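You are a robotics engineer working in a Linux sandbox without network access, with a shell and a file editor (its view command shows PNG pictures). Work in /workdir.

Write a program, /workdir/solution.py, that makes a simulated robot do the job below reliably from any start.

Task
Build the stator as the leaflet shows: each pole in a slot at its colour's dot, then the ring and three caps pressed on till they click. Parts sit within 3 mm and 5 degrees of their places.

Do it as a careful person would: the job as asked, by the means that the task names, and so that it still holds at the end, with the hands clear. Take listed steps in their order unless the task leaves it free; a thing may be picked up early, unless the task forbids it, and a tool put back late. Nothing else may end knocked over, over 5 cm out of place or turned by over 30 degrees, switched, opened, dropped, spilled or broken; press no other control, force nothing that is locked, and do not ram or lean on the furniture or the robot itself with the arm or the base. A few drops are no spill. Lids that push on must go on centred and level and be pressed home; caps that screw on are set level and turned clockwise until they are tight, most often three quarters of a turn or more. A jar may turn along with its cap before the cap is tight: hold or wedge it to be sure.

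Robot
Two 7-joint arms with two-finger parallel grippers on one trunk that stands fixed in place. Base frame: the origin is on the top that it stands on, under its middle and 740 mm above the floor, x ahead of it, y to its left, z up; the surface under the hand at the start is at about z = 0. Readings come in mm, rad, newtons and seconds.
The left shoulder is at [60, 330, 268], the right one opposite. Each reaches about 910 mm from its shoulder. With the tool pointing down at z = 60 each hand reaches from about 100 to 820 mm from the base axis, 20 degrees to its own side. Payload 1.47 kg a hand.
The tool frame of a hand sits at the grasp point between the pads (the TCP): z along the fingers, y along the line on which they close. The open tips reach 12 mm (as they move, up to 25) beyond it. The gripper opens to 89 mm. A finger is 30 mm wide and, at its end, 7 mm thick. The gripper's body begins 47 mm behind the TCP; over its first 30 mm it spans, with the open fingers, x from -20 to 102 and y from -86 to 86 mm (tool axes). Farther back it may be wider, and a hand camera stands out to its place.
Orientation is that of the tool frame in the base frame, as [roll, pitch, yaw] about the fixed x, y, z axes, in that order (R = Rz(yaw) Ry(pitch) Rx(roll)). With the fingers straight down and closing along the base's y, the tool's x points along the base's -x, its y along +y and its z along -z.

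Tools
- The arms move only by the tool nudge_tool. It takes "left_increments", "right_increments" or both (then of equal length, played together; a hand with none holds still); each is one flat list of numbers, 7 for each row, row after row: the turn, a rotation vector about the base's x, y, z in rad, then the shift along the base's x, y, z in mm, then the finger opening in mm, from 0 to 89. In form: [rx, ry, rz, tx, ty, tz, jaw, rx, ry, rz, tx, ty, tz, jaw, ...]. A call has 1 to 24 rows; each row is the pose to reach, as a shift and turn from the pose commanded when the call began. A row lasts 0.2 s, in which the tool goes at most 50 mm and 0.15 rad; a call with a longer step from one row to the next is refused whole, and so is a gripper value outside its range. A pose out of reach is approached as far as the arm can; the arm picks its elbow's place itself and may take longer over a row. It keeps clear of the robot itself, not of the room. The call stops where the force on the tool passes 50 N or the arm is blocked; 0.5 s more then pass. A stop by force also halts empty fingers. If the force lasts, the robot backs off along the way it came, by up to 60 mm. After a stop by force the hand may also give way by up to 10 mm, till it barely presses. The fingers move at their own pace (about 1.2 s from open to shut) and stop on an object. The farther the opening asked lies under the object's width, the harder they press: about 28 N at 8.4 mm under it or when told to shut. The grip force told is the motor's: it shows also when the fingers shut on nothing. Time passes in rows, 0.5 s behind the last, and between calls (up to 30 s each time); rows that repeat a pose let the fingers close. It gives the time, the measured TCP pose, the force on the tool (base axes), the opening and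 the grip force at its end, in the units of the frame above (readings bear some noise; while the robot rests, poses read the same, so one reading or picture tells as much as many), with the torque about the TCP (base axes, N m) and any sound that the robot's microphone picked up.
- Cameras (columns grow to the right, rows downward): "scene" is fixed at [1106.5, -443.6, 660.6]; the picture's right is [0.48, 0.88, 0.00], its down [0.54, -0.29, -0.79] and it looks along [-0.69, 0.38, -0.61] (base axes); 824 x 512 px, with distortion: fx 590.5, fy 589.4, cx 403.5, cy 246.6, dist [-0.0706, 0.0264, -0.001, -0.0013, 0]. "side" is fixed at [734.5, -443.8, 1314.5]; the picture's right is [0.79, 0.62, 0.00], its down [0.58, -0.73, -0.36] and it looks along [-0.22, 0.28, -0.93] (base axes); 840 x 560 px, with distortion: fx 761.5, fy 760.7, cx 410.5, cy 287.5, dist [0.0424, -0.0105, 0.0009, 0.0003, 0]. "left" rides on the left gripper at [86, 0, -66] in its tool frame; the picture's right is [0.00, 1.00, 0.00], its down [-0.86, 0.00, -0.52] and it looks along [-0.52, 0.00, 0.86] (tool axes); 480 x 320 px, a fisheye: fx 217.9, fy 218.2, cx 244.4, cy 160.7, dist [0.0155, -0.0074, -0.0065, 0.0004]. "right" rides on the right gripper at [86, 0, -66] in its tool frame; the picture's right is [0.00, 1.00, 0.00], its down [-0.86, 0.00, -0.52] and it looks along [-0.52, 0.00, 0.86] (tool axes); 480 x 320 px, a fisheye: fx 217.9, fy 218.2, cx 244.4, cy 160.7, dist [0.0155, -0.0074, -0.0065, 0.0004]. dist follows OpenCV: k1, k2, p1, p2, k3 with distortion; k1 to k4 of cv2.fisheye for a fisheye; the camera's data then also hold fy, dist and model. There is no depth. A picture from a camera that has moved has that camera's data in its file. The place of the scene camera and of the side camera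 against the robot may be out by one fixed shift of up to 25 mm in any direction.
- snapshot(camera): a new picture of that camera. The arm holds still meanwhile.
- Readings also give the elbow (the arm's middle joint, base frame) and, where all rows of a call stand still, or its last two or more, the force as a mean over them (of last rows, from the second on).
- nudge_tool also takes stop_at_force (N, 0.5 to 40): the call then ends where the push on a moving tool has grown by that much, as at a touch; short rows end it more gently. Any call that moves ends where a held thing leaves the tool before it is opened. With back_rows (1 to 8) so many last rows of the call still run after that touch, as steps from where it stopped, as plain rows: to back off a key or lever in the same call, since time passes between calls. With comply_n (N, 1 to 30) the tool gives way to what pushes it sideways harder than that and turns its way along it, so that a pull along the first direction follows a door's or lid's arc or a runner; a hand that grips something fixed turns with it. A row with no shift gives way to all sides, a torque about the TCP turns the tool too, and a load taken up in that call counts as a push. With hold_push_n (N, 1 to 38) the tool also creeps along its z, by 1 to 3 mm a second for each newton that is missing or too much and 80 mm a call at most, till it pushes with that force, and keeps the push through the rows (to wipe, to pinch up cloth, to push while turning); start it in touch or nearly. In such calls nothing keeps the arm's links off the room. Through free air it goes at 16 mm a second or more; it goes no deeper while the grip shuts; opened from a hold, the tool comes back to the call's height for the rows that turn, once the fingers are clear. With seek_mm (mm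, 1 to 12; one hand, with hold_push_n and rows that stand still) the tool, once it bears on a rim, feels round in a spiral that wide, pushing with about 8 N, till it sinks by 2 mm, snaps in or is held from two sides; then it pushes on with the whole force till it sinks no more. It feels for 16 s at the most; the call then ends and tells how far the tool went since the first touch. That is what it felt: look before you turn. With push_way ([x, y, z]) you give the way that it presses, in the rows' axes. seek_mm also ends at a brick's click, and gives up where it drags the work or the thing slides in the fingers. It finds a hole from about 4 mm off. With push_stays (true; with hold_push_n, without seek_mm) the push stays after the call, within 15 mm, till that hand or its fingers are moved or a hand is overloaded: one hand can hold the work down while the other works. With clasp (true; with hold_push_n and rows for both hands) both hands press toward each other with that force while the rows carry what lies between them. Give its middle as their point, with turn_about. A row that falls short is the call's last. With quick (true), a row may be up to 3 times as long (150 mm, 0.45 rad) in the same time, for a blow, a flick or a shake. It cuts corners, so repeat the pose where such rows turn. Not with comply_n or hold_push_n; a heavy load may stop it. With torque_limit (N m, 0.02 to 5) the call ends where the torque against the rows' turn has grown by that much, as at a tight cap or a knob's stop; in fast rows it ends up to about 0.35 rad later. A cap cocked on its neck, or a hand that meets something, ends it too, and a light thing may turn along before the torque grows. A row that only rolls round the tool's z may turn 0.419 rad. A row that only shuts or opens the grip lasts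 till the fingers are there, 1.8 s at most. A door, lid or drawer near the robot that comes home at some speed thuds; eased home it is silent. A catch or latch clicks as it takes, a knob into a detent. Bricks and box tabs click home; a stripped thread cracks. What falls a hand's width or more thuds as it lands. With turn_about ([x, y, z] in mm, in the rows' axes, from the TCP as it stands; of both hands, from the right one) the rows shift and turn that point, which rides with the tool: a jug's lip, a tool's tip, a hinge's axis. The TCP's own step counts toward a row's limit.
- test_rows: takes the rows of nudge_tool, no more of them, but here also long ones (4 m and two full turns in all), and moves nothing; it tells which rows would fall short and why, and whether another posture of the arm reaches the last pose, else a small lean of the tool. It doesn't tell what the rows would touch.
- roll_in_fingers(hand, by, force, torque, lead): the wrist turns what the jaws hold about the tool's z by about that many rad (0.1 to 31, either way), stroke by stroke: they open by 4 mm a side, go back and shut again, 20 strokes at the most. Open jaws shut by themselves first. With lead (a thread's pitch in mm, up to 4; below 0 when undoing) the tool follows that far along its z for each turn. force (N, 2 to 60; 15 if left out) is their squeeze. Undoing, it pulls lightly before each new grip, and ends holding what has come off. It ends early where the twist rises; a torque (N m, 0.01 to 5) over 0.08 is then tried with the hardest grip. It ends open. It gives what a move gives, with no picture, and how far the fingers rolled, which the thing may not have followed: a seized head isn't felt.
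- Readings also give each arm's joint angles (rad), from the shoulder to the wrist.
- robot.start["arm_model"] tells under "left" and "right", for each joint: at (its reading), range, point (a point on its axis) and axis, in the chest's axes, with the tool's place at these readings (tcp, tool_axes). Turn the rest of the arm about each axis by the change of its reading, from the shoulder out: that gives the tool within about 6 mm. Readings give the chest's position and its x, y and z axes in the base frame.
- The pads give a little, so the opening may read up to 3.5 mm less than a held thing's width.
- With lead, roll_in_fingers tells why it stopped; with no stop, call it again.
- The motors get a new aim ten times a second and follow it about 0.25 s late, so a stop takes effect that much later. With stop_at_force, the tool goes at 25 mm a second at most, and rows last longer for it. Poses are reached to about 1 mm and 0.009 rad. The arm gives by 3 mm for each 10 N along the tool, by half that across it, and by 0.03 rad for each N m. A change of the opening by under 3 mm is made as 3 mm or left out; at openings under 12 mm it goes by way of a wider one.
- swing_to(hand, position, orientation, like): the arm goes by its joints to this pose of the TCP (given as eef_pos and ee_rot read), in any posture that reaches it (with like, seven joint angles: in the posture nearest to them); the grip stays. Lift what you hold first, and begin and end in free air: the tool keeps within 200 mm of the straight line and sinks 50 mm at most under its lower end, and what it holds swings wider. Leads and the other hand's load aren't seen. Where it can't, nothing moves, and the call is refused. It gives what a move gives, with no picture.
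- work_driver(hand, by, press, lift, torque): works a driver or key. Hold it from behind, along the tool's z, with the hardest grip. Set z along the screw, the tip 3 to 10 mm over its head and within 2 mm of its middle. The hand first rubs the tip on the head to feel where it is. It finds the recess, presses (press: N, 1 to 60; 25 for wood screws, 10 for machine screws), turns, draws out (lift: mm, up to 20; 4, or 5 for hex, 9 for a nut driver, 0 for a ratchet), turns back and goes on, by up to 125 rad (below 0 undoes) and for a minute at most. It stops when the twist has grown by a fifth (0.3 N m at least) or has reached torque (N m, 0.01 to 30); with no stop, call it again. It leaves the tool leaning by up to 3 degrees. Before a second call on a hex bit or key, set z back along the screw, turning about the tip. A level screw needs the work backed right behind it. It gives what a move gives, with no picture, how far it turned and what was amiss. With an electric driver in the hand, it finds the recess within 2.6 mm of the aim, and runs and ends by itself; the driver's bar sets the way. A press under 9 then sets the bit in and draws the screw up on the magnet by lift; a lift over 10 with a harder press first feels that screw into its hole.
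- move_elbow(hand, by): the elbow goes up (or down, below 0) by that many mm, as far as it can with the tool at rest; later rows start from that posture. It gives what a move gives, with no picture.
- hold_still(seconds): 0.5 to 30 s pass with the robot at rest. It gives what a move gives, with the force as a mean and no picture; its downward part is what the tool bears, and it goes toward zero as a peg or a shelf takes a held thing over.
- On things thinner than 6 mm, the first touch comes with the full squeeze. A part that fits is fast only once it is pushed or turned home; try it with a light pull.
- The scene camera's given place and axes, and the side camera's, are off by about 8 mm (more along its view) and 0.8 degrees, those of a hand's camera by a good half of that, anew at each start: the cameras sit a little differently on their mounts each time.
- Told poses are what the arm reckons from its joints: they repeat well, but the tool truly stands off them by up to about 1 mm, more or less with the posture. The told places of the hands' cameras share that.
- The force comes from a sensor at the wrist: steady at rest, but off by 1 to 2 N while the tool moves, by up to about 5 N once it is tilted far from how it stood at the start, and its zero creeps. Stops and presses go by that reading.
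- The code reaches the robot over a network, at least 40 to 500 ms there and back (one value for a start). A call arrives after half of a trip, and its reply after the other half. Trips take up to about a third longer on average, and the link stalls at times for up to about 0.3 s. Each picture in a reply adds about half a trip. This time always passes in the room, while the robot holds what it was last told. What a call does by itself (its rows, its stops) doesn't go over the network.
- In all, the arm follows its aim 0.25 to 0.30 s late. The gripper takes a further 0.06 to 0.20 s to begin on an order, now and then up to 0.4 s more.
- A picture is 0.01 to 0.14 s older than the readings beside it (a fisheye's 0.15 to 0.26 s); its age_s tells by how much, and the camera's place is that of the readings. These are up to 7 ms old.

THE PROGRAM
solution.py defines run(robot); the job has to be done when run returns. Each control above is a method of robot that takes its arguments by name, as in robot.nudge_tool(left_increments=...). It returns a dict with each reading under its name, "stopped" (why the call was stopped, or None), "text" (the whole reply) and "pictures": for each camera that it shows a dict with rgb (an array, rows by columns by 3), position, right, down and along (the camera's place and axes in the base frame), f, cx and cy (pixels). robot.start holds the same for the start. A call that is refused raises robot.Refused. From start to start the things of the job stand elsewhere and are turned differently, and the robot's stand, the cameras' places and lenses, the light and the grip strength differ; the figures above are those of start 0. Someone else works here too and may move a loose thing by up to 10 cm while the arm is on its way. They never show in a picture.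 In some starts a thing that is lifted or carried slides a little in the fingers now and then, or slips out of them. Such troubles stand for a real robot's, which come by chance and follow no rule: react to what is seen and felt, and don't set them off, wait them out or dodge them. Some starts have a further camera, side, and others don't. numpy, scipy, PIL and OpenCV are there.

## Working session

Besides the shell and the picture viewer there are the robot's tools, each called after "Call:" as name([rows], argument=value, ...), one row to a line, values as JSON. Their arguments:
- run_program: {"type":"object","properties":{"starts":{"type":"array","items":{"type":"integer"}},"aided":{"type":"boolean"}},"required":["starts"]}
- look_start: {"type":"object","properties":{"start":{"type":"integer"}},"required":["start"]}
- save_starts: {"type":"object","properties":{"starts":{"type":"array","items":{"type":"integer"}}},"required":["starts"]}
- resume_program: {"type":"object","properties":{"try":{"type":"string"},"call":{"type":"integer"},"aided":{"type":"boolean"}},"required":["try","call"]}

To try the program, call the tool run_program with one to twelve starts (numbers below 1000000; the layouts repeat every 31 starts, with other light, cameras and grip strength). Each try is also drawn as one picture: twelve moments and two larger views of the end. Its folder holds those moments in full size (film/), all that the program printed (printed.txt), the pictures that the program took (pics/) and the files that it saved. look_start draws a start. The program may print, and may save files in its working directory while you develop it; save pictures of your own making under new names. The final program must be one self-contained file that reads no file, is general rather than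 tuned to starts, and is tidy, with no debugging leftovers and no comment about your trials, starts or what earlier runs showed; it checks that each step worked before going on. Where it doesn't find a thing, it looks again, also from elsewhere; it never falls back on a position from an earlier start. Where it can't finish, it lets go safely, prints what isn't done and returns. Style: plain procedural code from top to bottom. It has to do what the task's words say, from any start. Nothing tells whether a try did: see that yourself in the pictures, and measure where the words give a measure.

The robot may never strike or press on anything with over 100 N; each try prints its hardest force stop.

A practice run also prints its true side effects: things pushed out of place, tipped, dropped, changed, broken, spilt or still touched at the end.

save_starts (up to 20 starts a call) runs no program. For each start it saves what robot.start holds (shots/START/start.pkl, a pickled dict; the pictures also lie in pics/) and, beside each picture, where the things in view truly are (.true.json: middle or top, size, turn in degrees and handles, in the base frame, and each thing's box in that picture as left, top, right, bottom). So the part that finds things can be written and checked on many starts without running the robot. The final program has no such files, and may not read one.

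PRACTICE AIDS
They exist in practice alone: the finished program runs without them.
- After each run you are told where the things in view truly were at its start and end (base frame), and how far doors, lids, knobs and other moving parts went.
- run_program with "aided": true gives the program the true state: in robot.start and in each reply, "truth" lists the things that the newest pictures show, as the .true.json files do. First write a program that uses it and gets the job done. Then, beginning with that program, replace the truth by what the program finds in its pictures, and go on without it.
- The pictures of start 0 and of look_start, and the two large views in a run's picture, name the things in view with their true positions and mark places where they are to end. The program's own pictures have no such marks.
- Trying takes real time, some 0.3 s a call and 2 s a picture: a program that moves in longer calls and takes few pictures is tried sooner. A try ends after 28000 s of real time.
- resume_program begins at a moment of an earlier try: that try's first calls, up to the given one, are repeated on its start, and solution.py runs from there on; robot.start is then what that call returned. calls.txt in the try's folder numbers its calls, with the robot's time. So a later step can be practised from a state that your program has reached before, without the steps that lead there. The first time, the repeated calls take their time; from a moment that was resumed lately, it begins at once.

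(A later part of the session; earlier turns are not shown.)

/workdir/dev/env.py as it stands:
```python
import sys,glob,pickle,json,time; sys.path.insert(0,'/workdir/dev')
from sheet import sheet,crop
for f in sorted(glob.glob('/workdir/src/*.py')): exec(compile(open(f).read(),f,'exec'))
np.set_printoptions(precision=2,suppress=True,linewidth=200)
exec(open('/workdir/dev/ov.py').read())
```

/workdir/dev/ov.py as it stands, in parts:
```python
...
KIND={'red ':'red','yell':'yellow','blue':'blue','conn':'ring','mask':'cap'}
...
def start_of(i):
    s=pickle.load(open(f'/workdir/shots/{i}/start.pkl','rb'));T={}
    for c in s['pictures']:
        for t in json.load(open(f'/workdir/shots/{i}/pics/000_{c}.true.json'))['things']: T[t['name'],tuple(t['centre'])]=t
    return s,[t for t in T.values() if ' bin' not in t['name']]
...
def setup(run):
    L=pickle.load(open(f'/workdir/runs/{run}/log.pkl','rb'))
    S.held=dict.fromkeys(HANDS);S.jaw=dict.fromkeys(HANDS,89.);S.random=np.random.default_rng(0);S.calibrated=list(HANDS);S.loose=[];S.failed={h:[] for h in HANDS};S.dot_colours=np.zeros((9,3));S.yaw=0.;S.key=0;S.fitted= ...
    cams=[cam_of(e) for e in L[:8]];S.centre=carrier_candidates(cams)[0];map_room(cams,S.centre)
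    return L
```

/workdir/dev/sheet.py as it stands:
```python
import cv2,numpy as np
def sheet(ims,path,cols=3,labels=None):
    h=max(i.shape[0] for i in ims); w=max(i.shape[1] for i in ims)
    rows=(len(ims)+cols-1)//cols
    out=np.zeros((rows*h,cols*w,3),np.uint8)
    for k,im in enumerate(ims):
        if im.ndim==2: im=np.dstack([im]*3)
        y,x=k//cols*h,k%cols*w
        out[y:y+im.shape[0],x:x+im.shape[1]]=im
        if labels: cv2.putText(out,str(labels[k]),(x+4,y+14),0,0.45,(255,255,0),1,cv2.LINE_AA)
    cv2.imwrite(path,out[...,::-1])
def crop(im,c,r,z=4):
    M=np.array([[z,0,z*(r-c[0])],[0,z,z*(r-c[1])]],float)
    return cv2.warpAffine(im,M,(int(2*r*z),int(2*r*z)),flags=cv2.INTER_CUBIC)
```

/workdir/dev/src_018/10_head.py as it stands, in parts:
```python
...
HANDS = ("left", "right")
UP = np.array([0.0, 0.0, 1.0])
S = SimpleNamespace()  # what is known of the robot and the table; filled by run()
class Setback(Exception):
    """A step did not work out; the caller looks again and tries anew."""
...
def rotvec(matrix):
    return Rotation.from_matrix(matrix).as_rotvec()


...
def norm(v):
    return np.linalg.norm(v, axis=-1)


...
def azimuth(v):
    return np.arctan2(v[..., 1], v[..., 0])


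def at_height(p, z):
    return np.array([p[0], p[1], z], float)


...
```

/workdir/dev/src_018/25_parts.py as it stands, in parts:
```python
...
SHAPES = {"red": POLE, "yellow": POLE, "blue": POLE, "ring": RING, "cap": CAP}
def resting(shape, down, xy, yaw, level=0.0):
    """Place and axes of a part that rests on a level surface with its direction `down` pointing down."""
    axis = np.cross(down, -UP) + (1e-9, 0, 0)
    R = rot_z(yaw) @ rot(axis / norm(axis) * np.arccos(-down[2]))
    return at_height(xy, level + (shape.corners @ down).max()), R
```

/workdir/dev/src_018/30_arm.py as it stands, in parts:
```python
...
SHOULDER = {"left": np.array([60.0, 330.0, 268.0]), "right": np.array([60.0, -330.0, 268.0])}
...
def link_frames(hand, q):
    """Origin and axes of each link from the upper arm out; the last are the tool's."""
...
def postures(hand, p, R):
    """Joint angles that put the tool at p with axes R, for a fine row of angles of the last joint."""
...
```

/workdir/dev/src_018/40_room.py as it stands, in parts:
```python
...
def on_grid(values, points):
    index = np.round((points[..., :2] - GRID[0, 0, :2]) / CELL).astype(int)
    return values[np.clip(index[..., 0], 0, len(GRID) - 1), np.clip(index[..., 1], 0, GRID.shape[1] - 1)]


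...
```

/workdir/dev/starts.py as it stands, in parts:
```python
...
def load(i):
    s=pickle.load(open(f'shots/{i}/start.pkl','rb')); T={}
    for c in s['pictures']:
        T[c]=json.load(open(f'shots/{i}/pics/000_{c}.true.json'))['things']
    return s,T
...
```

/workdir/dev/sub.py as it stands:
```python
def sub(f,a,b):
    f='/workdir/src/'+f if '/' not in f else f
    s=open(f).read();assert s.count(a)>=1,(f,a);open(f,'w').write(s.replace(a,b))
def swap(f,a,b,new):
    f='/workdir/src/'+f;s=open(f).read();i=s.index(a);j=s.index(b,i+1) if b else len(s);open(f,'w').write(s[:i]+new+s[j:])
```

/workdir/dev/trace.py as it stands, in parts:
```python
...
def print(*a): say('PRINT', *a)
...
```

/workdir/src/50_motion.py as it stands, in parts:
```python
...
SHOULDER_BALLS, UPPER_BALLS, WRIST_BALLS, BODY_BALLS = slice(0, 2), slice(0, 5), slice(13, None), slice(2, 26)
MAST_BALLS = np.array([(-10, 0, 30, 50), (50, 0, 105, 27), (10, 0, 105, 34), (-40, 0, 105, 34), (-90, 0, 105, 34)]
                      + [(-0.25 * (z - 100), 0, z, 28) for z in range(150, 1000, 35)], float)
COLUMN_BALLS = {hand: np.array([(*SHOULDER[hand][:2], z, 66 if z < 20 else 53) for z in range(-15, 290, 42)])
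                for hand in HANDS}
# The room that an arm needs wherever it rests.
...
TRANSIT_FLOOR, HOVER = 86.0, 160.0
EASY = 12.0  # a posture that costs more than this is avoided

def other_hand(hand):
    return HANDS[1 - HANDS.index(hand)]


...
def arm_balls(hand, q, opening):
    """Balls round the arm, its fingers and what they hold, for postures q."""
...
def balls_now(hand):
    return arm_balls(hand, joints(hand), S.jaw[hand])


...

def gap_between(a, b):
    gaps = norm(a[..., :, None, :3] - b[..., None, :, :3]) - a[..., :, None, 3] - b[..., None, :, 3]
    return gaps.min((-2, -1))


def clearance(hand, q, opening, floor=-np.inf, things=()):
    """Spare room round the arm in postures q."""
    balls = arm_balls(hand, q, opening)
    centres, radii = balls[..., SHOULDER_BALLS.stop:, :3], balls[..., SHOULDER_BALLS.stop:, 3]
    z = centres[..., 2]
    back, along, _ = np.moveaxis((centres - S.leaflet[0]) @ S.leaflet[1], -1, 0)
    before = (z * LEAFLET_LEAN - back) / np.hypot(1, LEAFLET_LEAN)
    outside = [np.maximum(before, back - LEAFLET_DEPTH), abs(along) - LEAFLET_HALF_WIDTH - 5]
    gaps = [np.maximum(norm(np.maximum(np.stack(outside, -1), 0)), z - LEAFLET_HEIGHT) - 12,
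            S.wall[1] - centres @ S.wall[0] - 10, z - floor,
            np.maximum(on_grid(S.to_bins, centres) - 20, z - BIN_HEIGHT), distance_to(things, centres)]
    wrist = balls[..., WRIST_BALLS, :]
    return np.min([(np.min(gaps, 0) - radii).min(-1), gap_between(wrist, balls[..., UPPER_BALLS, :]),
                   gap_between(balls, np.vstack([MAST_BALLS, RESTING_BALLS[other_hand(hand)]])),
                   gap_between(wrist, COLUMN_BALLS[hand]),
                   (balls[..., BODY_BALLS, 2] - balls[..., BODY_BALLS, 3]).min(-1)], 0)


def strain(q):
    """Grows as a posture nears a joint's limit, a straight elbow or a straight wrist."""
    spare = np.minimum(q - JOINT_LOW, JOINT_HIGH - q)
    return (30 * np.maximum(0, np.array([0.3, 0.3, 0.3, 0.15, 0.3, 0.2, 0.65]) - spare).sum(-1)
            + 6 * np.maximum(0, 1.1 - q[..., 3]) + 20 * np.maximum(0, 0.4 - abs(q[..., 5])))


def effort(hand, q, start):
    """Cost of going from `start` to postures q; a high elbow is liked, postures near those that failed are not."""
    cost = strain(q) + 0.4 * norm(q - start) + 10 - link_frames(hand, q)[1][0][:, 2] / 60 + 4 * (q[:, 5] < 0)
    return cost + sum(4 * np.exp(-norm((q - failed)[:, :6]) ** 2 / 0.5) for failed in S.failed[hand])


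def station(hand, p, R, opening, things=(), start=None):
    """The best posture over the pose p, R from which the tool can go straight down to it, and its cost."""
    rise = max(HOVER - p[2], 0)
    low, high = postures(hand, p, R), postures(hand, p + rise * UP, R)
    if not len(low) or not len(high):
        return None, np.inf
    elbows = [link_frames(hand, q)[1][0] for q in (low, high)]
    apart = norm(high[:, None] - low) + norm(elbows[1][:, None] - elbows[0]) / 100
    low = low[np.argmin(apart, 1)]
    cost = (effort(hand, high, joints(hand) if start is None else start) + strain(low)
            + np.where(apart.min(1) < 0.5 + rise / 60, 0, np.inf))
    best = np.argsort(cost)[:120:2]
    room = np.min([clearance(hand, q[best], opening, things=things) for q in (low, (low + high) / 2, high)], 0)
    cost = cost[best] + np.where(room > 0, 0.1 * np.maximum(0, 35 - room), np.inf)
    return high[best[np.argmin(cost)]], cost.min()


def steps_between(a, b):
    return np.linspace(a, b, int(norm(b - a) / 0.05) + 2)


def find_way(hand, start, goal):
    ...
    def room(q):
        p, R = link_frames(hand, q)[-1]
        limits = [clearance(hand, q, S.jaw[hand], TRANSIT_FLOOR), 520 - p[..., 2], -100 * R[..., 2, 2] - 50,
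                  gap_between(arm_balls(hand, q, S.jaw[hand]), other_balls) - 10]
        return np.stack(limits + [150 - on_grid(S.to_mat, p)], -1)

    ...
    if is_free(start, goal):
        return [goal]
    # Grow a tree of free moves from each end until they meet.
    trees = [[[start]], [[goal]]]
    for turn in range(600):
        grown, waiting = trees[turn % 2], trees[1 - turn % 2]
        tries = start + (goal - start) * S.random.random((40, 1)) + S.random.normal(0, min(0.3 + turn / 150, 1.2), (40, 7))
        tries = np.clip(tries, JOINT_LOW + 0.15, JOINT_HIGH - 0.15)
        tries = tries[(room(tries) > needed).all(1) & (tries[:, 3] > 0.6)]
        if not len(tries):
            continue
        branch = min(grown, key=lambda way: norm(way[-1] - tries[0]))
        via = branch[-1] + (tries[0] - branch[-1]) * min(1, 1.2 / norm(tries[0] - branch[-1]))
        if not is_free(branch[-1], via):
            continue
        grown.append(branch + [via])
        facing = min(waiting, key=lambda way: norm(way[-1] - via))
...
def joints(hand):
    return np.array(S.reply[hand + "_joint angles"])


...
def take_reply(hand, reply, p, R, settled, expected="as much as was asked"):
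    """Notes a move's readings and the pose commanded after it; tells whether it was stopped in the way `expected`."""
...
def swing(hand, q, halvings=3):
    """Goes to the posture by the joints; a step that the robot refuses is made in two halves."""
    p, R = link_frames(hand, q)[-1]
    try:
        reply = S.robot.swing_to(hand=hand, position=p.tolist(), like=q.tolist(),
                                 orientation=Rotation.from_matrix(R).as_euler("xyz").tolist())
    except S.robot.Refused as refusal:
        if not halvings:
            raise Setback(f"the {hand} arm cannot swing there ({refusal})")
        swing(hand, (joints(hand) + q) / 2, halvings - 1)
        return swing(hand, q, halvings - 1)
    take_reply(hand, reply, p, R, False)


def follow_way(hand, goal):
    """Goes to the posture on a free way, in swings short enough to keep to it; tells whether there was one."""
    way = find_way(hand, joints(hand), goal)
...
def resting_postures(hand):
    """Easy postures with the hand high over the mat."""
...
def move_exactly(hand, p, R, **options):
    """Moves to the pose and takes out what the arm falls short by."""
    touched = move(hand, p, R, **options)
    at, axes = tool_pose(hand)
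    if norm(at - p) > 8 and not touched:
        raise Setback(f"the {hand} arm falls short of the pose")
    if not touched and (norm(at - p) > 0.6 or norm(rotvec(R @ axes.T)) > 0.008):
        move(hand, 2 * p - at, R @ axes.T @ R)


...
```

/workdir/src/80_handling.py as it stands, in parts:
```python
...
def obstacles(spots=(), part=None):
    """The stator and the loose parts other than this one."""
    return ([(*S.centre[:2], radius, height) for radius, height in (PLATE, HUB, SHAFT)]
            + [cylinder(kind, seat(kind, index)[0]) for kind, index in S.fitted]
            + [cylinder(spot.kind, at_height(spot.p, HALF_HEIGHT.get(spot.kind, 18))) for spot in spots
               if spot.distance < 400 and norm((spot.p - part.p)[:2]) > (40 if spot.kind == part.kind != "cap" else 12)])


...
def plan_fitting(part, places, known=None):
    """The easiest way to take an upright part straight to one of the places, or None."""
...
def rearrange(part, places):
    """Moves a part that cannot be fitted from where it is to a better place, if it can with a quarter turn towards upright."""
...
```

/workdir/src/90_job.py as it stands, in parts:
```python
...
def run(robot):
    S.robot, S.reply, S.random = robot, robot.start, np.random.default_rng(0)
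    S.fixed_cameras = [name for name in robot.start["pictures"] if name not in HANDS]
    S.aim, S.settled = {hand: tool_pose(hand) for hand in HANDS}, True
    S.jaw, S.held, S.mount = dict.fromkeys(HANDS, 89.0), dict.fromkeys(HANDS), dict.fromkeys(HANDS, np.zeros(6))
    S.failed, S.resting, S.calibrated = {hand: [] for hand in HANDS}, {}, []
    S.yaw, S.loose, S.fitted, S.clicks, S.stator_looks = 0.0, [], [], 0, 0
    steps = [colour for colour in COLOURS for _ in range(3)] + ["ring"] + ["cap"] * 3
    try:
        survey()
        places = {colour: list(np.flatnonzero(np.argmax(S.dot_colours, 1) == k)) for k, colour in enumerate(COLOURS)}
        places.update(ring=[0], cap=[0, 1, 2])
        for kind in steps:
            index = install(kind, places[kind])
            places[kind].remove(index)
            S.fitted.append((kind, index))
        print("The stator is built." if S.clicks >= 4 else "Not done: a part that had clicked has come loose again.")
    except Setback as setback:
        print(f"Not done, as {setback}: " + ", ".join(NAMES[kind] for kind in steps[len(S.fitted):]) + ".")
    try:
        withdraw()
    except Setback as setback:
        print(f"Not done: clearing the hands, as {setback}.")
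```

```bash
cd /workdir; cat > dev/t32.py <<'E'
exec(open('dev/env.py').read())
S.held=dict.fromkeys(HANDS)
tot=0;q2=[];low=[]
for f in sorted(glob.glob('runs/01[38]_*/calls.pkl')):
    C=pickle.load(open(f,'rb'))
    for n,name,k,aim,r in C:
        if name=='swing_to':
            h=k['hand'];q=np.array(r[h+'_joint angles']);l=np.array(k['like']);tot+=1;q2.append(abs(l[1]))
            b=arm_balls(h,l,89);d=norm(arm_balls(h,q,89)[:,:3]-b[:,:3]).max();w=b[WRIST_BALLS]
            if d>35 or 'block' in (r['stopped'] or ''):
                print(f[5:-10],n,h[0],l,'d%.0f'%d,'p',np.round(k['position']),'mast%.0f col%.0f self%.0f'%(gap_between(b,MAST_BALLS),gap_between(w,COLUMN_BALLS[h]),gap_between(w,b[UPPER_BALLS])),(r['stopped'] or '')[20:60])
            elif abs(l[1])>1.2: low.append((f[5:-10],n,round(l[1],2),round(d)))
print(tot,np.percentile(q2,[50,90,99,100]));print(len(low),[(a[-7:],b,float(c),d) for a,b,c,d in low][:40])
E
python dev/t32.py | cut -c1-1500 | tail -50
```

```text
013_start15 298 l [-1.76  0.01  1.    2.24 -0.01  0.89 -0.18] d41 p [380. 640. 160.] mast240 col259 self188 
018_start13 269 l [ 0.02  1.64  2.22  2.07 -0.93  1.74 -0.11] d86 p [102. -69. 310.] mast89 col261 self196 
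018_start13 270 l [ 0.11  1.76  2.86  2.5  -0.31  1.82  0.56] d144 p [-23. 227. 387.] mast128 col107 self69  the arm was blocked (upper arm on somet
018_start13 278 r [-2.03 -1.3  -0.24  2.05 -0.27  2.4  -0.55] d449 p [ -18. -261.  439.] mast127 col110 self95 
018_start13 279 r [-2.61 -1.87 -0.51  1.92 -0.46  2.67 -0.69] d400 p [ 143. -104.  325.] mast118 col166 self97 
018_start13 280 r [-2.76 -1.87 -0.8   1.91 -0.6   2.28 -0.09] d502 p [ 68. -40. 304.] mast46 col190 self138 
018_start13 282 r [-1.63 -1.28  0.08  1.92 -0.08  2.05 -0.87] d340 p [  58. -382.  536.] mast50 col174 self186 
018_start13 283 r [-2.9  -1.87 -1.1   1.91 -0.74  1.88  0.51] d422 p [ 40.  56. 244.] mast33 col302 self224 
018_start13 289 r [-2.22 -1.39 -0.56  2.09 -0.43  2.47  0.21] d89 p [ -25. -170.  376.] mast16 col109 self72 
018_start13 299 l [ 2.57 -0.59 -1.28  2.03 -0.23  0.62  0.81] d53 p [ 273. -198.  374.] mast226 col292 self217  the arm was blocked; the commanded pose
018_start13 602 r [ 2.26 -0.02 -1.07  2.26 -0.02  0.89  0.23] d36 p [225.  79. 160.] mast137 col255 self185 
018_start13 707 l [ 2.2   0.91 -2.04  1.69  0.02  1.31 -0.3 ] d74 p [468. 109. 507.] mast31 col360 self264 
018_start29 285 r [ 1.46  0.58 -0.68  1.79 -0.44  1.45  2.28] d137 p [458. -90. 160.] mast126 col334 self245 : the held thing left the tool; the comm
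2696 [0.36 0.81 1.24 1.87]
26 [('start15', 152, -1.3, 7), ('_start1', 560, 1.38, 7), ('_start1', 561, 1.25, 10), ('start13', 235, -1.21, 13), ('start13', 236, -1.38, 4), ('start13', 237, -1.54, 2), ('start13', 238, -1.43, 2), ('start13', 268, 1.21, 8), ('start13', 284, -1.54, 13), ('start13', 287, -1.68, 8), ('start13', 288, -1.86, 34), ('start13', 308, 1.53, 9), ('start13', 311, 1.24, 18), ('start13', 326, 1.24, 14), ('start15', 104, -1.32, 1), ('start18', 488, 1.29, 2), ('start18', 489, 1.8, 4), ('start18', 490, 1.28, 4), ('start20', 358, -1.23, 17), ('start22', 106, -1.42, 5), ('start24', 108, -1.4, 5), ('start24', 112, -1.27, 2), ('start26', 361, -1.21, 10), ('_start3', 105, -1.39, 14), ('_start3', 110, -1.3, 3), ('_start3', 111, -1.21, 7)]
```

```bash
cd /workdir; cat > dev/moves.py <<'E'
exec(open('dev/env.py').read())
# displacement events of loose parts, from truth
for run in sys.argv[1:]:
    L=pickle.load(open(f'runs/{run}/log.pkl','rb'));print('==',run);seen=[]
    first={}
    for e in L:
        for t in e['truth'] or []:
            c=np.array(t['centre'])
            if t['name'][:4] in KIND and c[2]<27 and not any(n==t['name'] and norm(c-d)<8 for n,d in seen):
                seen.append((t['name'],c))
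                if e['n']>75: print('  ',e['n'],t['name'][:4],c,'tilt',t['tilt'],'d_mast %.0f d_col %.0f'%(norm(c[:2]),min(norm(c[:2]-s[:2]) for s in SHOULDER.values())))
E
python dev/moves.py 018_start{8,3,13,5}; python - <<'E'
exec(open('/workdir/dev/env.py').read())
import os
out=[]
for d in sorted(os.listdir('/workdir/shots'),key=int):
    s,T=start_of(int(d));P=np.array([t['centre'] for t in T if t['name'][:4] in KIND])
    out.append((int(d),int(norm(P[:,:2]).min()),int(min(norm(P[:,:2]-s[:2]).min() for s in SHOULDER.values())),int(np.min([norm(P[:,:2]-s[:2]) for s in SHOULDER.values()],0).max())))
print(out)
E
for r in 8 3 5; do echo == $r; grep "PRINT" runs/018_start$r/trace.txt | cut -c1-150 | uniq -c -f1 | head -12; done
```

```text
== 018_start8
== 018_start3
   189 red  [498. 159.  13.] tilt 90 d_mast 523 d_col 470
   236 red  [460.   0.  13.] tilt 90 d_mast 460 d_col 519
   262 red  [421. -78.  19.] tilt 0 d_mast 428 d_col 440
== 018_start13
   150 red  [43. 89. 19.] tilt 0 d_mast 99 d_col 242
   174 red  [-20. 127.  13.] tilt 90 d_mast 129 d_col 218
   356 red  [420. 119.  13.] tilt 90 d_mast 437 d_col 417
   384 red  [ 364. -190.   19.] tilt 0 d_mast 411 d_col 335
   652 mask [ 521. -320.    9.] tilt 0 d_mast 611 d_col 461
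   712 mask [ 441. -201.    9.] tilt 0 d_mast 485 d_col 402
== 018_start5
   127 red  [320. 680.  19.] tilt 0 d_mast 752 d_col 436
   181 red  [390. 889.  18.] tilt 90 d_mast 971 d_col 649
[(0, 198, 231, 817), (1, 193, 242, 840), (2, 289, 201, 463), (3, 175, 115, 475), (4, 112, 196, 619), (5, 257, 130, 456), (6, 92, 113, 276), (7, 259, 280, 796), (8, 98, 215, 785), (9, 162, 273, 754), (10, 157, 150, 626), (11, 251, 122, 493), (12, 189, 140, 570), (13, 112, 283, 732), (14, 214, 154, 481), (15, 270, 111, 467), (16, 150, 134, 384), (17, 123, 128, 700), (18, 225, 155, 669), (19, 135, 142, 584), (20, 245, 113, 466), (21, 214, 146, 470), (22, 251, 167, 468), (23, 197, 265, 867), (24, 171, 171, 496), (25, 274, 143, 480), (26, 149, 130, 437), (27, 189, 313, 866), (28, 219, 219, 761), (29, 227, 132, 538), (30, 176, 131, 711)]
== 8
     20  138 PRINT red pole: no hand can take the part where it lies; trying again.
      1  195 PRINT Not done, as no attempt with the red pole worked: red pole, yellow pole, yellow pole, yellow pole, blue pole, blue pole, blue pole, ring, c
== 3
      1  125 PRINT red pole: the left arm falls short of the pose; trying again.
      1  183 PRINT red pole: stopped in row 2 (left hand): the held thing left the tool; the commanded pose is now the measured one; trying again.
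      1  477 PRINT blue pole: the left arm falls short of the pose; trying again.
      2  494 PRINT blue pole: the right arm falls short of the pose; trying again.
      6  527 PRINT blue pole: the left arm falls short of the pose; trying again.
      1  627 PRINT blue pole: the right arm falls short of the pose; trying again.
     10  646 PRINT blue pole: the left arm falls short of the pose; trying again.
      1  792 PRINT Not done, as no attempt with the blue pole worked: blue pole, ring, cap, cap, cap.
== 5
      1  172 PRINT red pole: stopped (left hand): the held thing left the tool; the commanded pose is now the measured one; trying again.
     19  190 PRINT red pole: no hand can take the part where it lies; trying again.
      1  304 PRINT Not done, as no attempt with the red pole worked: red pole, yellow pole, yellow pole, yellow pole, blue pole, blue pole, blue pole, ring, c
```

```bash
cd /workdir; cat > dev/t33.py <<'E'
exec(open('dev/env.py').read())
run=sys.argv[1];L=setup(run)
C=pickle.load(open(f'runs/{run}/calls.pkl','rb'))
for n,name,k,aim,r in C:
    if name=='nudge_tool' and not r['stopped'] and 'hold_push_n' not in k:
        h='left' if 'left_increments' in k else 'right';rows=np.reshape(k[h+'_increments'],(-1,7));p=aim[h][0]+rows[-1,3:6];at=np.array(r[h+'_eef_pos'])
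        if norm(at-p)>5 and rows[-1,5]<0:
            q=np.array(r[h+'_joint angles']);b=arm_balls(h,q,r[h+'_width']);R=Rotation.from_euler('xyz',r[h+'_ee_rot']).as_matrix();o=other_hand(h)
            def g(a,c):
                G=norm(a[:,None,:3]-c[None,:,:3])-a[:,None,3]-c[None,:,3];i,j=np.unravel_index(G.argmin(),G.shape);return f'{G.min():.0f}({i},{j})'
            w=b.copy();w[:13,3]=-999
            print(n,h[0],p.round(0),'short',(at-p).round(0),q,'yaw%.0f tilt%.0f'%(np.degrees(azimuth(R[:,0])),np.degrees(np.arcsin(R[2,0]))),'mast',g(b,MAST_BALLS),'col',g(w,COLUMN_BALLS[h]),'self',g(w,b[UPPER_BALLS]),'other',g(b,arm_balls(o,np.array(r[o+'_joint angles']),89)),'ocol',g(b,COLUMN_BALLS[o]))
E
for r in 018_start3 018_start13 018_start20 018_start15; do python dev/t33.py $r | cut -c1-230 | awk '!s[$3$4$5$11$12]++' | head -12; done; grep -n "blue" runs/018_start3/trace.txt | sed -n 10,20p | cut -c1-170
```

```text
125 l [173. 431.  69.] short [-0. -0.  9.] [ 0.18 -0.4  -0.68  2.85  2.73 -0.66  1.18] yaw-105 tilt0 mast 200(1,8) col 13(25,4) self 11(19,0) other 168(1,25) ocol 491(1,7)
475 l [112. 225.  73.] short [-0. -0. 25.] [ 1.01 -0.58  1.01  2.94  0.02  1.31  2.5 ] yaw44 tilt50 mast 22(18,8) col 14(28,3) self 46(14,1) other 275(18,0) ocol 333(18,6)
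477 l [112. 225.  64.] short [-0. -0. 34.] [ 1.01 -0.58  1.01  2.94  0.02  1.31  2.5 ] yaw44 tilt50 mast 22(18,8) col 14(28,3) self 46(14,1) other 275(18,0) ocol 334(18,6)
492 r [111. 224.  73.] short [ 0. -0. 21.] [ 0.72  0.56  1.01  2.22 -1.84  1.01  2.22] yaw44 tilt50 mast 10(15,7) col 225(13,7) self 158(13,2) other 56(25,0) ocol 16(28,3)
494 r [112. 223.  64.] short [-0. -1. 21.] [ 0.73  0.58  0.99  2.22 -1.87  1.02  2.24] yaw45 tilt50 mast 8(15,7) col 225(13,7) self 158(13,2) other 62(25,0) ocol 18(28,3)
507 r [112. 224.  73.] short [-0. -0. 21.] [ 0.7   0.57  1.03  2.22 -1.84  1.02  2.22] yaw44 tilt50 mast 10(15,7) col 225(13,7) self 157(13,2) other 56(25,0) ocol 15(28,3)
509 r [112. 224.  64.] short [-0. -1. 21.] [ 2.4   0.51 -0.86  2.2  -1.47  0.29  2.32] yaw44 tilt50 mast -3(12,12) col 228(13,7) self 165(13,3) other 61(25,0) ocol 18(28,3)
525 l [111. 225.  73.] short [-0. -0. 24.] [ 1.02 -0.56  0.99  2.93  0.    1.31  2.52] yaw44 tilt50 mast 21(18,8) col 14(28,3) self 47(14,1) other 271(18,0) ocol 333(18,6)
527 l [112. 225.  64.] short [-0. -0. 34.] [ 1.02 -0.56  0.99  2.93  0.    1.31  2.52] yaw44 tilt50 mast 21(18,8) col 14(28,3) self 47(14,1) other 271(18,0) ocol 333(18,6)
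542 l [111. 225.  73.] short [-0.  0. 24.] [ 1.01 -0.57  1.    2.93  0.01  1.31  2.51] yaw44 tilt50 mast 21(18,8) col 14(28,3) self 47(14,1) other 274(18,0) ocol 332(18,6)
544 l [112. 225.  64.] short [-0.  0. 34.] [ 1.01 -0.57  1.    2.93  0.01  1.31  2.51] yaw45 tilt50 mast 21(18,8) col 15(28,3) self 47(14,1) other 274(18,0) ocol 332(18,6)
559 l [111. 225.  73.] short [-0.  0. 26.] [ 1.01 -0.58  1.01  2.93  0.01  1.31  2.5 ] yaw44 tilt50 mast 22(18,8) col 14(28,3) self 47(14,1) other 275(18,0) ocol 333(18,6)
119: 474 match_part -> blue [117.2 230.7  19. ] y-45.7 up1.0 mis0.07 mk0.8 li1.29 blue[117, 229, 19]y-46t0
121: 476 match_part -> blue [117.2 230.4  19. ] y-45.4 up1.0 mis0.08 mk1.0 li1.29 blue[117, 229, 19]y-46t0
123: 477 PRINT blue pole: the left arm falls short of the pose; trying again.
124: 484 match_part -> blue [116.6 229.7  19. ] y-46.0 up1.0 mis0.20 mk0.9 li0.63 blue[117, 229, 19]y-46t0
126: 491 match_part -> blue [117.  229.4  19. ] y-46.1 up1.0 mis0.08 mk0.9 li1.29 blue[117, 229, 19]y-46t0
128: 493 match_part -> blue [117.5 229.   19. ] y-45.7 up1.0 mis0.08 mk1.0 li1.31 blue[117, 229, 19]y-46t0
129: 494 PRINT blue pole: the right arm falls short of the pose; trying again.
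130: 500 match_part -> blue [116.4 229.8  19. ] y-46.2 up1.0 mis0.20 mk1.0 li0.63 blue[117, 229, 19]y-46t0
132: 506 match_part -> blue [117.3 229.5  19. ] y-45.5 up1.0 mis0.08 mk1.0 li1.30 blue[117, 229, 19]y-46t0
134: 508 match_part -> blue [117.3 229.2  19. ] y-45.6 up1.0 mis0.07 mk1.0 li1.29 blue[117, 229, 19]y-46t0
135: 509 PRINT blue pole: the right arm falls short of the pose; trying again.
```

```bash
cd /workdir; cat > dev/t34.py <<'E'
exec(open('dev/env.py').read())
import re,ast
S.held=dict.fromkeys(HANDS)
def g(a,c):
    G=norm(a[:,None,:3]-c[None,:,:3])-a[:,None,3]-c[None,:,3];i,j=np.unravel_index(G.argmin(),G.shape);return (round(G.min()),int(i),int(j))
def gaps(h,q,w,qo):
    b=arm_balls(h,q,w);x=b.copy();x[:13,3]=-999;o=other_hand(h)
    return dict(mast=g(b,MAST_BALLS),col=g(x,COLUMN_BALLS[h]),self=g(x,b[UPPER_BALLS]),ocol=g(b,COLUMN_BALLS[o]),other=g(b,arm_balls(o,qo,70)))
acc=[]
for d in sorted(glob.glob('runs/01[38]_*')):
    C=pickle.load(open(d+'/calls.pkl','rb'))
    for n,name,k,aim,r in C:
        if name in('swing_to','nudge_tool'):
            h=k.get('hand') or ('left' if 'left_increments' in k else 'right')
            acc.append((d[5:],n,name[0],gaps(h,np.array(r[h+'_joint angles']),r[h+'_width'],np.array(r[other_hand(h)+'_joint angles']))))
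    for l in open(d+'/trace.txt'):
        if 'REFUSED' in l:
            m=re.search(r'(\[.*?\]) (\{.*\})',l)
            if not m: continue
            q=np.array(ast.literal_eval(m[1]));J=ast.literal_eval(m[2]);h=min(HANDS,key=lambda h:norm(np.array(J[h])-q))
            if abs(q[5])>0.3: print(d[5:],l[:4],h[0],q,gaps(h,q,70,np.array(J[other_hand(h)])))
for key in('mast','col','self','ocol','other'):
    print(key,[(a[0][-2:],a[1],a[2],a[3][key]) for a in sorted(acc,key=lambda a:a[3][key][0])[:14]])
E
python dev/t34.py | cut -c1-520
```

```text
013_start15  221 l [ 0.52 -0.5  -0.64  2.62  2.01 -0.48  0.49] {'mast': (202, 1, 8), 'col': (128, 13, 7), 'self': (100, 13, 2), 'ocol': (500, 1, 7), 'other': (300, 15, 25)}
013_start15  243 l [ 0.49 -0.41 -0.58  2.56  2.06 -0.49  0.53] {'mast': (201, 1, 8), 'col': (144, 13, 7), 'self': (116, 13, 2), 'ocol': (499, 1, 7), 'other': (284, 15, 25)}
013_start15  266 l [ 0.51 -0.39 -0.64  2.54  2.05 -0.49  1.11] {'mast': (202, 1, 8), 'col': (148, 13, 7), 'self': (116, 13, 2), 'ocol': (499, 1, 7), 'other': (294, 15, 25)}
013_start15  289 l [-1.56  0.15  1.09  2.22  1.76 -0.46  1.17] {'mast': (253, 0, 8), 'col': (221, 13, 7), 'self': (152, 13, 3), 'ocol': (558, 1, 7), 'other': (333, 1, 29)}
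013_start15  312 l [-1.84  0.38  1.82  2.32  1.69 -0.51 -1.19] {'mast': (235, 0, 8), 'col': (197, 13, 7), 'self': (129, 13, 3), 'ocol': (541, 0, 7), 'other': (297, 15, 25)}
013_start15  333 l [-1.89 -0.03  1.94  2.37  2.   -0.61  1.39] {'mast': (232, 0, 8), 'col': (190, 13, 7), 'self': (127, 13, 3), 'ocol': (538, 0, 7), 'other': (234, 15, 25)}
013_start15  354 l [-1.9   0.27  1.36  2.07  1.63 -0.44  1.31] {'mast': (231, 0, 8), 'col': (252, 13, 7), 'self': (175, 13, 3), 'ocol': (537, 0, 7), 'other': (354, 1, 29)}
013_start15  376 l [-2.7   0.33  1.78  2.08  2.1  -0.52  2.17] {'mast': (201, 0, 8), 'col': (255, 13, 7), 'self': (180, 13, 3), 'ocol': (497, 0, 7), 'other': (335, 0, 29)}
013_start15  397 l [-2.23 -0.04  1.54  2.57  1.68 -0.64  1.25] {'mast': (214, 0, 8), 'col': (139, 13, 7), 'self': (77, 13, 3), 'ocol': (517, 0, 7), 'other': (314, 8, 15)}
013_start15  419 l [-2.34  0.24  1.86  2.44  1.76 -0.56 -1.84] {'mast': (210, 0, 8), 'col': (170, 13, 7), 'self': (107, 13, 3), 'ocol': (512, 0, 7), 'other': (357, 0, 29)}
013_start15  440 l [-2.06  0.31  1.42  2.3   1.71 -0.72 -1.96] {'mast': (223, 0, 8), 'col': (203, 13, 7), 'self': (131, 13, 3), 'ocol': (527, 0, 7), 'other': (364, 1, 29)}
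013_start15  462 l [-1.94  0.34  1.39  2.31  1.47 -0.49 -1.84] {'mast': (229, 0, 8), 'col': (200, 13, 7), 'self': (130, 13, 3), 'ocol': (535, 0, 7), 'other': (356, 1, 29)}
013_start15  484 l [-2.14  0.39  1.53  2.07  1.93 -0.47 -1.66] {'mast': (219, 0, 8), 'col': (255, 13, 7), 'self': (177, 13, 3), 'ocol': (522, 0, 7), 'other': (369, 1, 29)}
013_start15  507 l [ 0.55 -0.43 -0.72  2.56  2.   -0.49 -1.87] {'mast': (202, 1, 8), 'col': (142, 13, 7), 'self': (107, 13, 2), 'ocol': (501, 1, 7), 'other': (310, 15, 25)}
013_start2  140 l [-0.32 -0.52  0.19  2.85 -1.48  0.56  0.41] {'mast': (180, 8, 16), 'col': (64, 14, 7), 'self': (66, 14, 3), 'ocol': (494, 1, 7), 'other': (329, 18, 29)}
013_start2  143 l [-0.1   0.18  0.98  2.12 -0.92  0.69  1.73] {'mast': (206, 1, 8), 'col': (251, 14, 7), 'self': (180, 14, 3), 'ocol': (322, 18, 7), 'other': (169, 33, 28)}
013_start2  145 r [ 0.26 -0.28  0.3   2.53 -0.78  0.53  1.57] {'mast': (200, 0, 8), 'col': (161, 13, 7), 'self': (132, 13, 2), 'ocol': (422, 18, 7), 'other': (295, 13, 8)}
013_start2  146 r [-0.26  0.45  1.56  1.84 -0.07  0.66 -0.96] {'mast': (211, 0, 8), 'col': (334, 13, 7), 'self': (249, 13, 4), 'ocol': (160, 27, 7), 'other': (32, 31, 18)}
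013_start2  147 l [-0.45  0.11  0.97  2.17 -0.96  0.5   1.45] {'mast': (220, 1, 7), 'col': (239, 14, 7), 'self': (170, 14, 3), 'ocol': (460, 16, 7), 'other': (283, 18, 29)}
013_start2  149 l [-0.79  0.46  1.89  2.3  -0.07  0.69 -1.42] {'mast': (191, 32, 1), 'col': (243, 14, 7), 'self': (176, 14, 3), 'ocol': (181, 25, 7), 'other': (150, 25, 0)}
013_start2  207 l [-0.9  -0.52  0.49  2.65 -2.05 -0.52  0.06] {'mast': (159, 8, 15), 'col': (121, 14, 7), 'self': (103, 14, 3), 'ocol': (480, 8, 7), 'other': (242, 8, 15)}
013_start2  353 l [ 2.18  0.06 -1.43  2.19 -1.82 -0.6   0.52] {'mast': (213, 33, 1), 'col': (227, 14, 7), 'self': (153, 14, 2), 'ocol': (189, 25, 7), 'other': (81, 29, 29)}
013_start20  262 l [ 0.79 -0.48 -0.46  2.62  2.08 -0.5  -1.44] {'mast': (209, 1, 8), 'col': (129, 13, 7), 'self': (111, 13, 2), 'ocol': (511, 1, 7), 'other': (202, 15, 29)}
018_start13  190 r [ 0.84  0.33  0.91  1.96 -0.09  1.18  0.78] {'mast': (35, 13, 13), 'col': (313, 13, 7), 'self': (236, 13, 2), 'ocol': (42, 25, 5), 'other': (11, 18, 3)}
018_start13  192 r [ 0.84  0.33  0.91  1.96 -0.09  1.18  0.78] {'mast': (35, 13, 13), 'col': (313, 13, 7), 'self': (236, 13, 2), 'ocol': (42, 25, 5), 'other': (11, 18, 3)}
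018_start13  193 r [ 0.76  0.25  0.91  1.99 -0.08  1.25  0.83] {'mast': (48, 15, 13), 'col': (308, 13, 7), 'self': (231, 13, 2), 'ocol': (65, 25, 6), 'other': (18, 18, 3)}
018_start13  194 r [ 0.72  0.21  0.92  2.   -0.07  1.28  0.85] {'mast': (51, 15, 13), 'col': (306, 13, 7), 'self': (230, 13, 2), 'ocol': (78, 25, 6), 'other': (24, 25, 1)}
018_start13  216 r [ 0.39  0.99  1.67  2.09 -1.01  1.37  0.43] {'mast': (12, 15, 12), 'col': (256, 13, 7), 'self': (178, 13, 2), 'ocol': (92, 25, 6), 'other': (46, 21, 1)}
018_start13  281 l [-2.9  -1.87 -1.1   1.91 -0.74  1.88  0.51] {'mast': (27, 30, 8), 'col': (302, 14, 7), 'self': (224, 14, 2), 'ocol': (94, 25, 7), 'other': (-32, 21, 26)}
018_start18  472 l [-0.04 -1.03 -0.63  2.9  -0.14  1.65  0.48] {'mast': (204, 3, 9), 'col': (12, 26, 4), 'self': (20, 23, 0), 'ocol': (490, 1, 7), 'other': (409, 1, 15)}
018_start18  474 l [-0.04 -1.03 -0.63  2.9  -0.14  1.65  0.48] {'mast': (204, 3, 9), 'col': (12, 26, 4), 'self': (20, 23, 0), 'ocol': (490, 1, 7), 'other': (409, 1, 15)}
018_start18  476 l [-0.04 -1.03 -0.63  2.9  -0.14  1.65  0.48] {'mast': (204, 3, 9), 'col': (12, 26, 4), 'self': (20, 23, 0), 'ocol': (490, 1, 7), 'other': (409, 1, 15)}
018_start18  478 l [-0.04 -1.03 -0.63  2.9  -0.14  1.65  0.48] {'mast': (204, 3, 9), 'col': (12, 26, 4), 'self': (20, 23, 0), 'ocol': (490, 1, 7), 'other': (409, 1, 15)}
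018_start26  398 l [ 2.05 -0.19 -1.44  2.28  0.32  0.88 -2.02] {'mast': (258, 0, 7), 'col': (238, 13, 7), 'self': (164, 13, 2), 'ocol': (356, 25, 7), 'other': (173, 25, 28)}
mast [('t3', 509, 'n', (-3, 12, 12)), ('13', 321, 's', (2, 24, 8)), ('18', 343, 'n', (2, 10, 12)), ('18', 344, 'n', (2, 10, 12)), ('t2', 441, 'n', (4, 10, 12)), ('t2', 442, 'n', (4, 10, 12)), ('13', 340, 'n', (4, 22, 2)), ('13', 341, 'n', (4, 22, 2)), ('22', 377, 'n', (5, 9, 12)), ('22', 378, 'n', (5, 9, 12)), ('13', 176, 's', (6, 15, 12)), ('13', 179, 'n', (7, 15, 12)), ('13', 240, 's', (7, 15, 12)), ('18', 342, 'n', (7, 10, 12))]
col [('t3', 120, 's', (13, 25, 6)), ('t3', 125, 'n', (13, 25, 4)), ('t3', 528, 'n', (13, 28, 5)), ('t3', 126, 'n', (14, 25, 6)), ('t3', 127, 'n', (14, 25, 6)), ('t3', 132, 's', (14, 25, 6)), ('t3', 137, 'n', (14, 25, 4)), ('t3', 140, 'n', (14, 25, 6)), ('t3', 475, 'n', (14, 28, 3)), ('t3', 477, 'n', (14, 28, 3)), ('t3', 478, 'n', (14, 28, 5)), ('t3', 525, 'n', (14, 28, 3)), ('t3', 527, 'n', (14, 28, 3)), ('t3', 542, 'n', (14, 28, 3))]
self [('t3', 120, 's', (1, 21, 0)), ('t3', 126, 'n', (1, 21, 0)), ('t3', 127, 'n', (1, 21, 0)), ('t3', 128, 's', (2, 21, 0)), ('t3', 131, 'n', (2, 21, 0)), ('t3', 132, 's', (2, 21, 0)), ('t3', 140, 'n', (2, 21, 0)), ('26', 366, 's', (5, 25, 0)), ('26', 374, 'n', (5, 25, 0)), ('t2', 556, 's', (8, 15, 0)), ('20', 193, 's', (10, 22, 0)), ('t3', 137, 'n', (10, 19, 0)), ('t3', 138, 'n', (10, 18, 0)), ('t3', 139, 'n', (10, 18, 0))]
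ocol [('t3', 504, 's', (15, 28, 4)), ('t3', 507, 'n', (15, 28, 3)), ('t3', 625, 'n', (15, 28, 3)), ('t3', 627, 'n', (15, 28, 3)), ('t3', 628, 'n', (15, 28, 5)), ('t3', 489, 's', (16, 28, 4)), ('t3', 492, 'n', (16, 28, 3)), ('t3', 495, 'n', (16, 28, 5)), ('t3', 510, 'n', (16, 28, 5)), ('t3', 622, 's', (16, 28, 4)), ('t3', 494, 'n', (18, 28, 3)), ('t3', 509, 'n', (18, 28, 3)), ('t2', 523, 's', (31, 25, 6)), ('t2', 531, 'n', (31, 25, 4))]
other [('t2', 387, 'n', (-5, 15, 0)), ('t2', 388, 'n', (-5, 15, 0)), ('t2', 389, 'n', (-5, 15, 0)), ('t2', 390, 'n', (-4, 15, 0)), ('t2', 394, 'n', (-4, 15, 0)), ('t2', 386, 'n', (2, 15, 0)), ('t2', 392, 'n', (3, 15, 0)), ('t2', 393, 'n', (3, 15, 0)), ('t2', 391, 'n', (4, 15, 0)), ('t2', 385, 'n', (8, 15, 0)), ('t2', 265, 'n', (9, 15, 1)), ('t2', 266, 'n', (9, 15, 1)), ('t2', 267, 'n', (9, 15, 1)), ('t2', 383, 'n', (10, 15, 2))]
```

```bash
cd /workdir; python - <<'E'
exec(open('dev/sub.py').read())
f='50_motion.py'
sub(f,'''MAST_BALLS = np.array([(-10, 0, 30, 50), (50, 0, 105, 27), (10, 0, 105, 34), (-40, 0, 105, 34), (-90, 0, 105, 34)]
                      + [(-0.25 * (z - 100), 0, z, 28) for z in range(150, 1000, 35)], float)
COLUMN_BALLS = {hand: np.array([(*SHOULDER[hand][:2], z, 66 if z < 20 else 53) for z in range(-15, 290, 42)])
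                for hand in HANDS}''','''# The mast and the arms' columns, with the margin that the robot keeps from them.
MAST_BALLS = np.array([(-10, 0, 30, 53), (50, 0, 105, 30), (10, 0, 105, 37), (-40, 0, 105, 37), (-90, 0, 105, 37)]
                      + [(-0.25 * (z - 100), 0, z, 32) for z in range(150, 800, 35)], float)
COLUMN_BALLS = {hand: np.array([(*SHOULDER[hand][:2], z, 70) for z in range(-15, 290, 42)]) for hand in HANDS}''')
sub(f,'''    """Grows as a posture nears a joint's limit, a straight elbow or a straight wrist."""''','''    """Grows as a posture nears a joint's limit, a straight elbow, a low elbow or a straight wrist."""''')
sub(f,'''+ 6 * np.maximum(0, 1.1 - q[..., 3]) + 20 * np.maximum(0, 0.4 - abs(q[..., 5])))''','''+ 6 * np.maximum(0, 1.1 - q[..., 3]) + 20 * np.maximum(0, 0.4 - abs(q[..., 5]))
            + 60 * np.maximum(0, abs(q[..., 1]) - LOWEST_ELBOW) * (q[..., 3] > 1.2))''')
sub(f,'''EASY = 12.0''','''LOWEST_ELBOW = 1.05  # the upper arm's greatest lean from upright
EASY = 12.0''')
swap(f,'def gap_between(','def clearance(','''def gap_between(a, b):
    """The smallest gap between the balls b and each set of balls in a."""
    squares = (a[..., :3] ** 2).sum(-1)[..., None] + (b[..., None, :, :3] ** 2).sum(-1) - 2 * a[..., :3] @ np.swapaxes(b[..., :3], -1, -2)
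    return (np.sqrt(abs(squares)) - a[..., :, None, 3] - b[..., None, :, 3]).min((-2, -1))


''')
swap(f,'def station(','def steps_between(','''def station(hand, p, R, opening, things=(), start=None):
    """The best posture over the pose p, R from which the tool can go straight down to it, and its cost."""
    rise = max(HOVER - p[2], 0)
    low = postures(hand, p, R)
    high = postures(hand, p + rise * UP, R) if len(low) else low
    if not len(high):
        return None, np.inf
    cost = effort(hand, high, joints(hand) if start is None else start)
    best = np.argsort(cost)[:160:4]
    high, cost = high[best], cost[best]
    elbows = [link_frames(hand, q)[1][0] for q in (low, high)]
    apart = norm(high[:, None] - low) + norm(elbows[1][:, None] - elbows[0]) / 100
    low = low[np.argmin(apart, 1)]
    room = clearance(hand, np.array([low, (low + high) / 2, high]), opening, things=things).min(0)
    cost += strain(low) + 0.1 * np.maximum(0, 35 - room) + 0.3 * np.maximum(0, 8 - room)
    cost += sum(8 * np.exp(-(norm(p - at) / 40) ** 2 - (norm(rotvec(R @ axes.T)) / 0.3) ** 2) for at, axes in S.blocked)
    cost[(room < 0) | (apart.min(1) > 0.5 + rise / 60)] = np.inf
    return high[np.argmin(cost)], cost.min()


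''')
sub(f,'''other_balls) - 10]''','''other_balls) - 25]''')
sub(f,'''        tries = tries[(room(tries) > needed).all(1) & (tries[:, 3] > 0.6)]''','''        tries[:, 1] = tries[:, 1].clip(-LOWEST_ELBOW, LOWEST_ELBOW)
        tries = tries[(room(tries) > needed).all(1) & (tries[:, 3] > 0.6)]''')
sub(f,'''    take_reply(hand, reply, p, R, False)

''','''    take_reply(hand, reply, p, R, False)
    if norm(balls_now(hand) - arm_balls(hand, q, S.jaw[hand])).max() > 50:
        raise Setback(f"the {hand} arm has taken another posture than was asked")

''')
sub(f,'''    if norm(at - p) > 8 and not touched:
''','''    if norm(at - p) > 8 and not touched:
        S.blocked.append((p, R))
''')
sub('90_job.py','S.failed, S.resting, S.calibrated = {hand: [] for hand in HANDS}, {}, []','S.failed, S.blocked, S.resting, S.calibrated = {hand: [] for hand in HANDS}, [], {}, []')
sub('dev/ov.py','S.clicks=0','S.clicks=0;S.blocked=[]')
E
cat > dev/bench.py <<'E'
exec(open('dev/env.py').read())
def prepare(run):
    L=setup(run);e=L[20];S.reply=dict(e['st']);S.resting={h:resting_postures(h) for h in HANDS}
    for h in HANDS:
        q=S.resting[h];S.reply[h+'_joint angles']=q[np.argmin(effort(h,q,q)+abs(q[:,0]))]
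    car=[t for e in L for t in (e['truth'] or []) if 'carrier' in t['name']][0];S.centre=at_height(car['centre'],0);S.yaw=np.radians(car['yaw']-90);return L
def make(kind,rest,xy,yaw):
    part=SimpleNamespace(kind=kind);sh=SHAPES[kind];part.p,part.R=resting(sh,sh.rests[rest],xy,yaw);part.things=obstacles();return part
class Done(Exception): pass
def pick_up(grip,part): S.grip=grip;raise Done
def attempt(part,places):
    t0=time.process_time()
    g=plan_fitting(part,places) if part.R[2,2]>0.7 else None
    if g: return 'fit',g,time.process_time()-t0
    try: rearrange(part,places)
    except Done: return 'move',S.grip,time.process_time()-t0
    except Setback: return 'NONE',None,time.process_time()-t0
def show(r,part):
    g=r[1];R=g and part.R@g.hold.R.T
    return f'{r[0]} {r[2]:.1f}s'+(f' {g.hand} cost {g.cost:.1f} yaw {np.degrees(azimuth(R[:,0])):.0f} tilt {np.degrees(np.arcsin(R[2,0])):.0f}>{np.degrees(getattr(g,"tilt",0)):.0f} open {g.opening:.0f}' if g else '')
E
cat > dev/t35.py <<'E'
exec(open('dev/bench.py').read())
for run,kind,xy in(('018_start8','red',(98,-6)),('018_start3','blue',(117,229)),('018_start5','red',(390,889)),('018_start13','red',(43,89)),('018_start13','red',(-20,127))):
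    L=prepare(run);t=min((t for e in L for t in e['truth'] or [] if t['name'][:3]==kind[:3]),key=lambda t:norm(np.array(t['centre'][:2])-xy));print(run,t)
    rest={19:0,18:4,13:2}[round(t['centre'][2])]
    for yaw in([np.radians(t['yaw'])] if rest==0 else np.radians([0,90,180,270])):
        part=make(kind,rest,xy,yaw);print('  ',show(attempt(part,[0,3,6]),part))
    print('   wall',S.wall[1]-at_height(xy,0)@S.wall[0],'bins',on_grid(S.to_bins,at_height(xy,0)),'leaf',(at_height(xy,0)-S.leaflet[0])@S.leaflet[1])
E
python dev/t35.py
```

```text
018_start8 {'name': 'red stator pole', 'centre': [98.0, -6.0, 19.0], 'size': [37.0, 35.0, 38.0], 'yaw': -180.0, 'tilt': 0, 'foot_top_z': [0.0, 38.0]}
   move 4.8s right cost 11.4 yaw -180 tilt 50>50 open 61
   wall 475.380037172487 bins 828.0078 leaf [-307.88  289.31    0.  ]
018_start3 {'name': 'blue stator pole', 'centre': [117.0, 229.0, 19.0], 'size': [37.0, 35.0, 38.0], 'yaw': -46.0, 'tilt': 0, 'foot_top_z': [0.0, 38.0]}
   move 5.5s right cost 12.1 yaw 134 tilt 50>50 open 61
   wall 659.0385767843613 bins 579.7056 leaf [-413.72   62.59    0.  ]
018_start5 {'name': 'red stator pole', 'centre': [390.0, 889.0, 18.0], 'size': [37.0, 35.0, 38.0], 'yaw': -127.0, 'tilt': 90, 'foot_top_z': [0.0, 37.0]}
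   move 13.3s left cost 7.9 yaw -180 tilt -15>55 open 61
   move 12.5s left cost 7.8 yaw -90 tilt -15>55 open 61
   move 5.4s left cost 8.3 yaw 0 tilt -8>60 open 61
   move 2.6s left cost 9.4 yaw 90 tilt -8>60 open 61
   wall 440.2207824445011 bins 1002.17834 leaf [-116.39  519.01    0.  ]
018_start13 {'name': 'red stator pole', 'centre': [43.0, 89.0, 19.0], 'size': [37.0, 35.0, 38.0], 'yaw': -150.0, 'tilt': 0, 'foot_top_z': [0.0, 38.0]}
   fit 0.2s right cost 6.8 yaw 120 tilt 0>0 open 44
   wall 384.0773843810422 bins 825.0543 leaf [-246.97  318.95    0.  ]
018_start13 {'name': 'red stator pole', 'centre': [-20.0, 127.0, 13.0], 'size': [37.0, 35.0, 38.0], 'yaw': -32.0, 'tilt': 90, 'foot_top_z': [-9.0, 35.0]}
   move 7.4s right cost 7.7 yaw 106 tilt -15>55 open 64
   move 9.0s left cost 8.5 yaw -164 tilt -15>55 open 64
   move 3.8s right cost 5.6 yaw -164 tilt 20>20 open 61
   move 9.4s right cost 9.7 yaw -164 tilt 55>-15 open 64
   wall 347.73955377536697 bins 883.16284 leaf [-226.57  389.64    0.  ]
```

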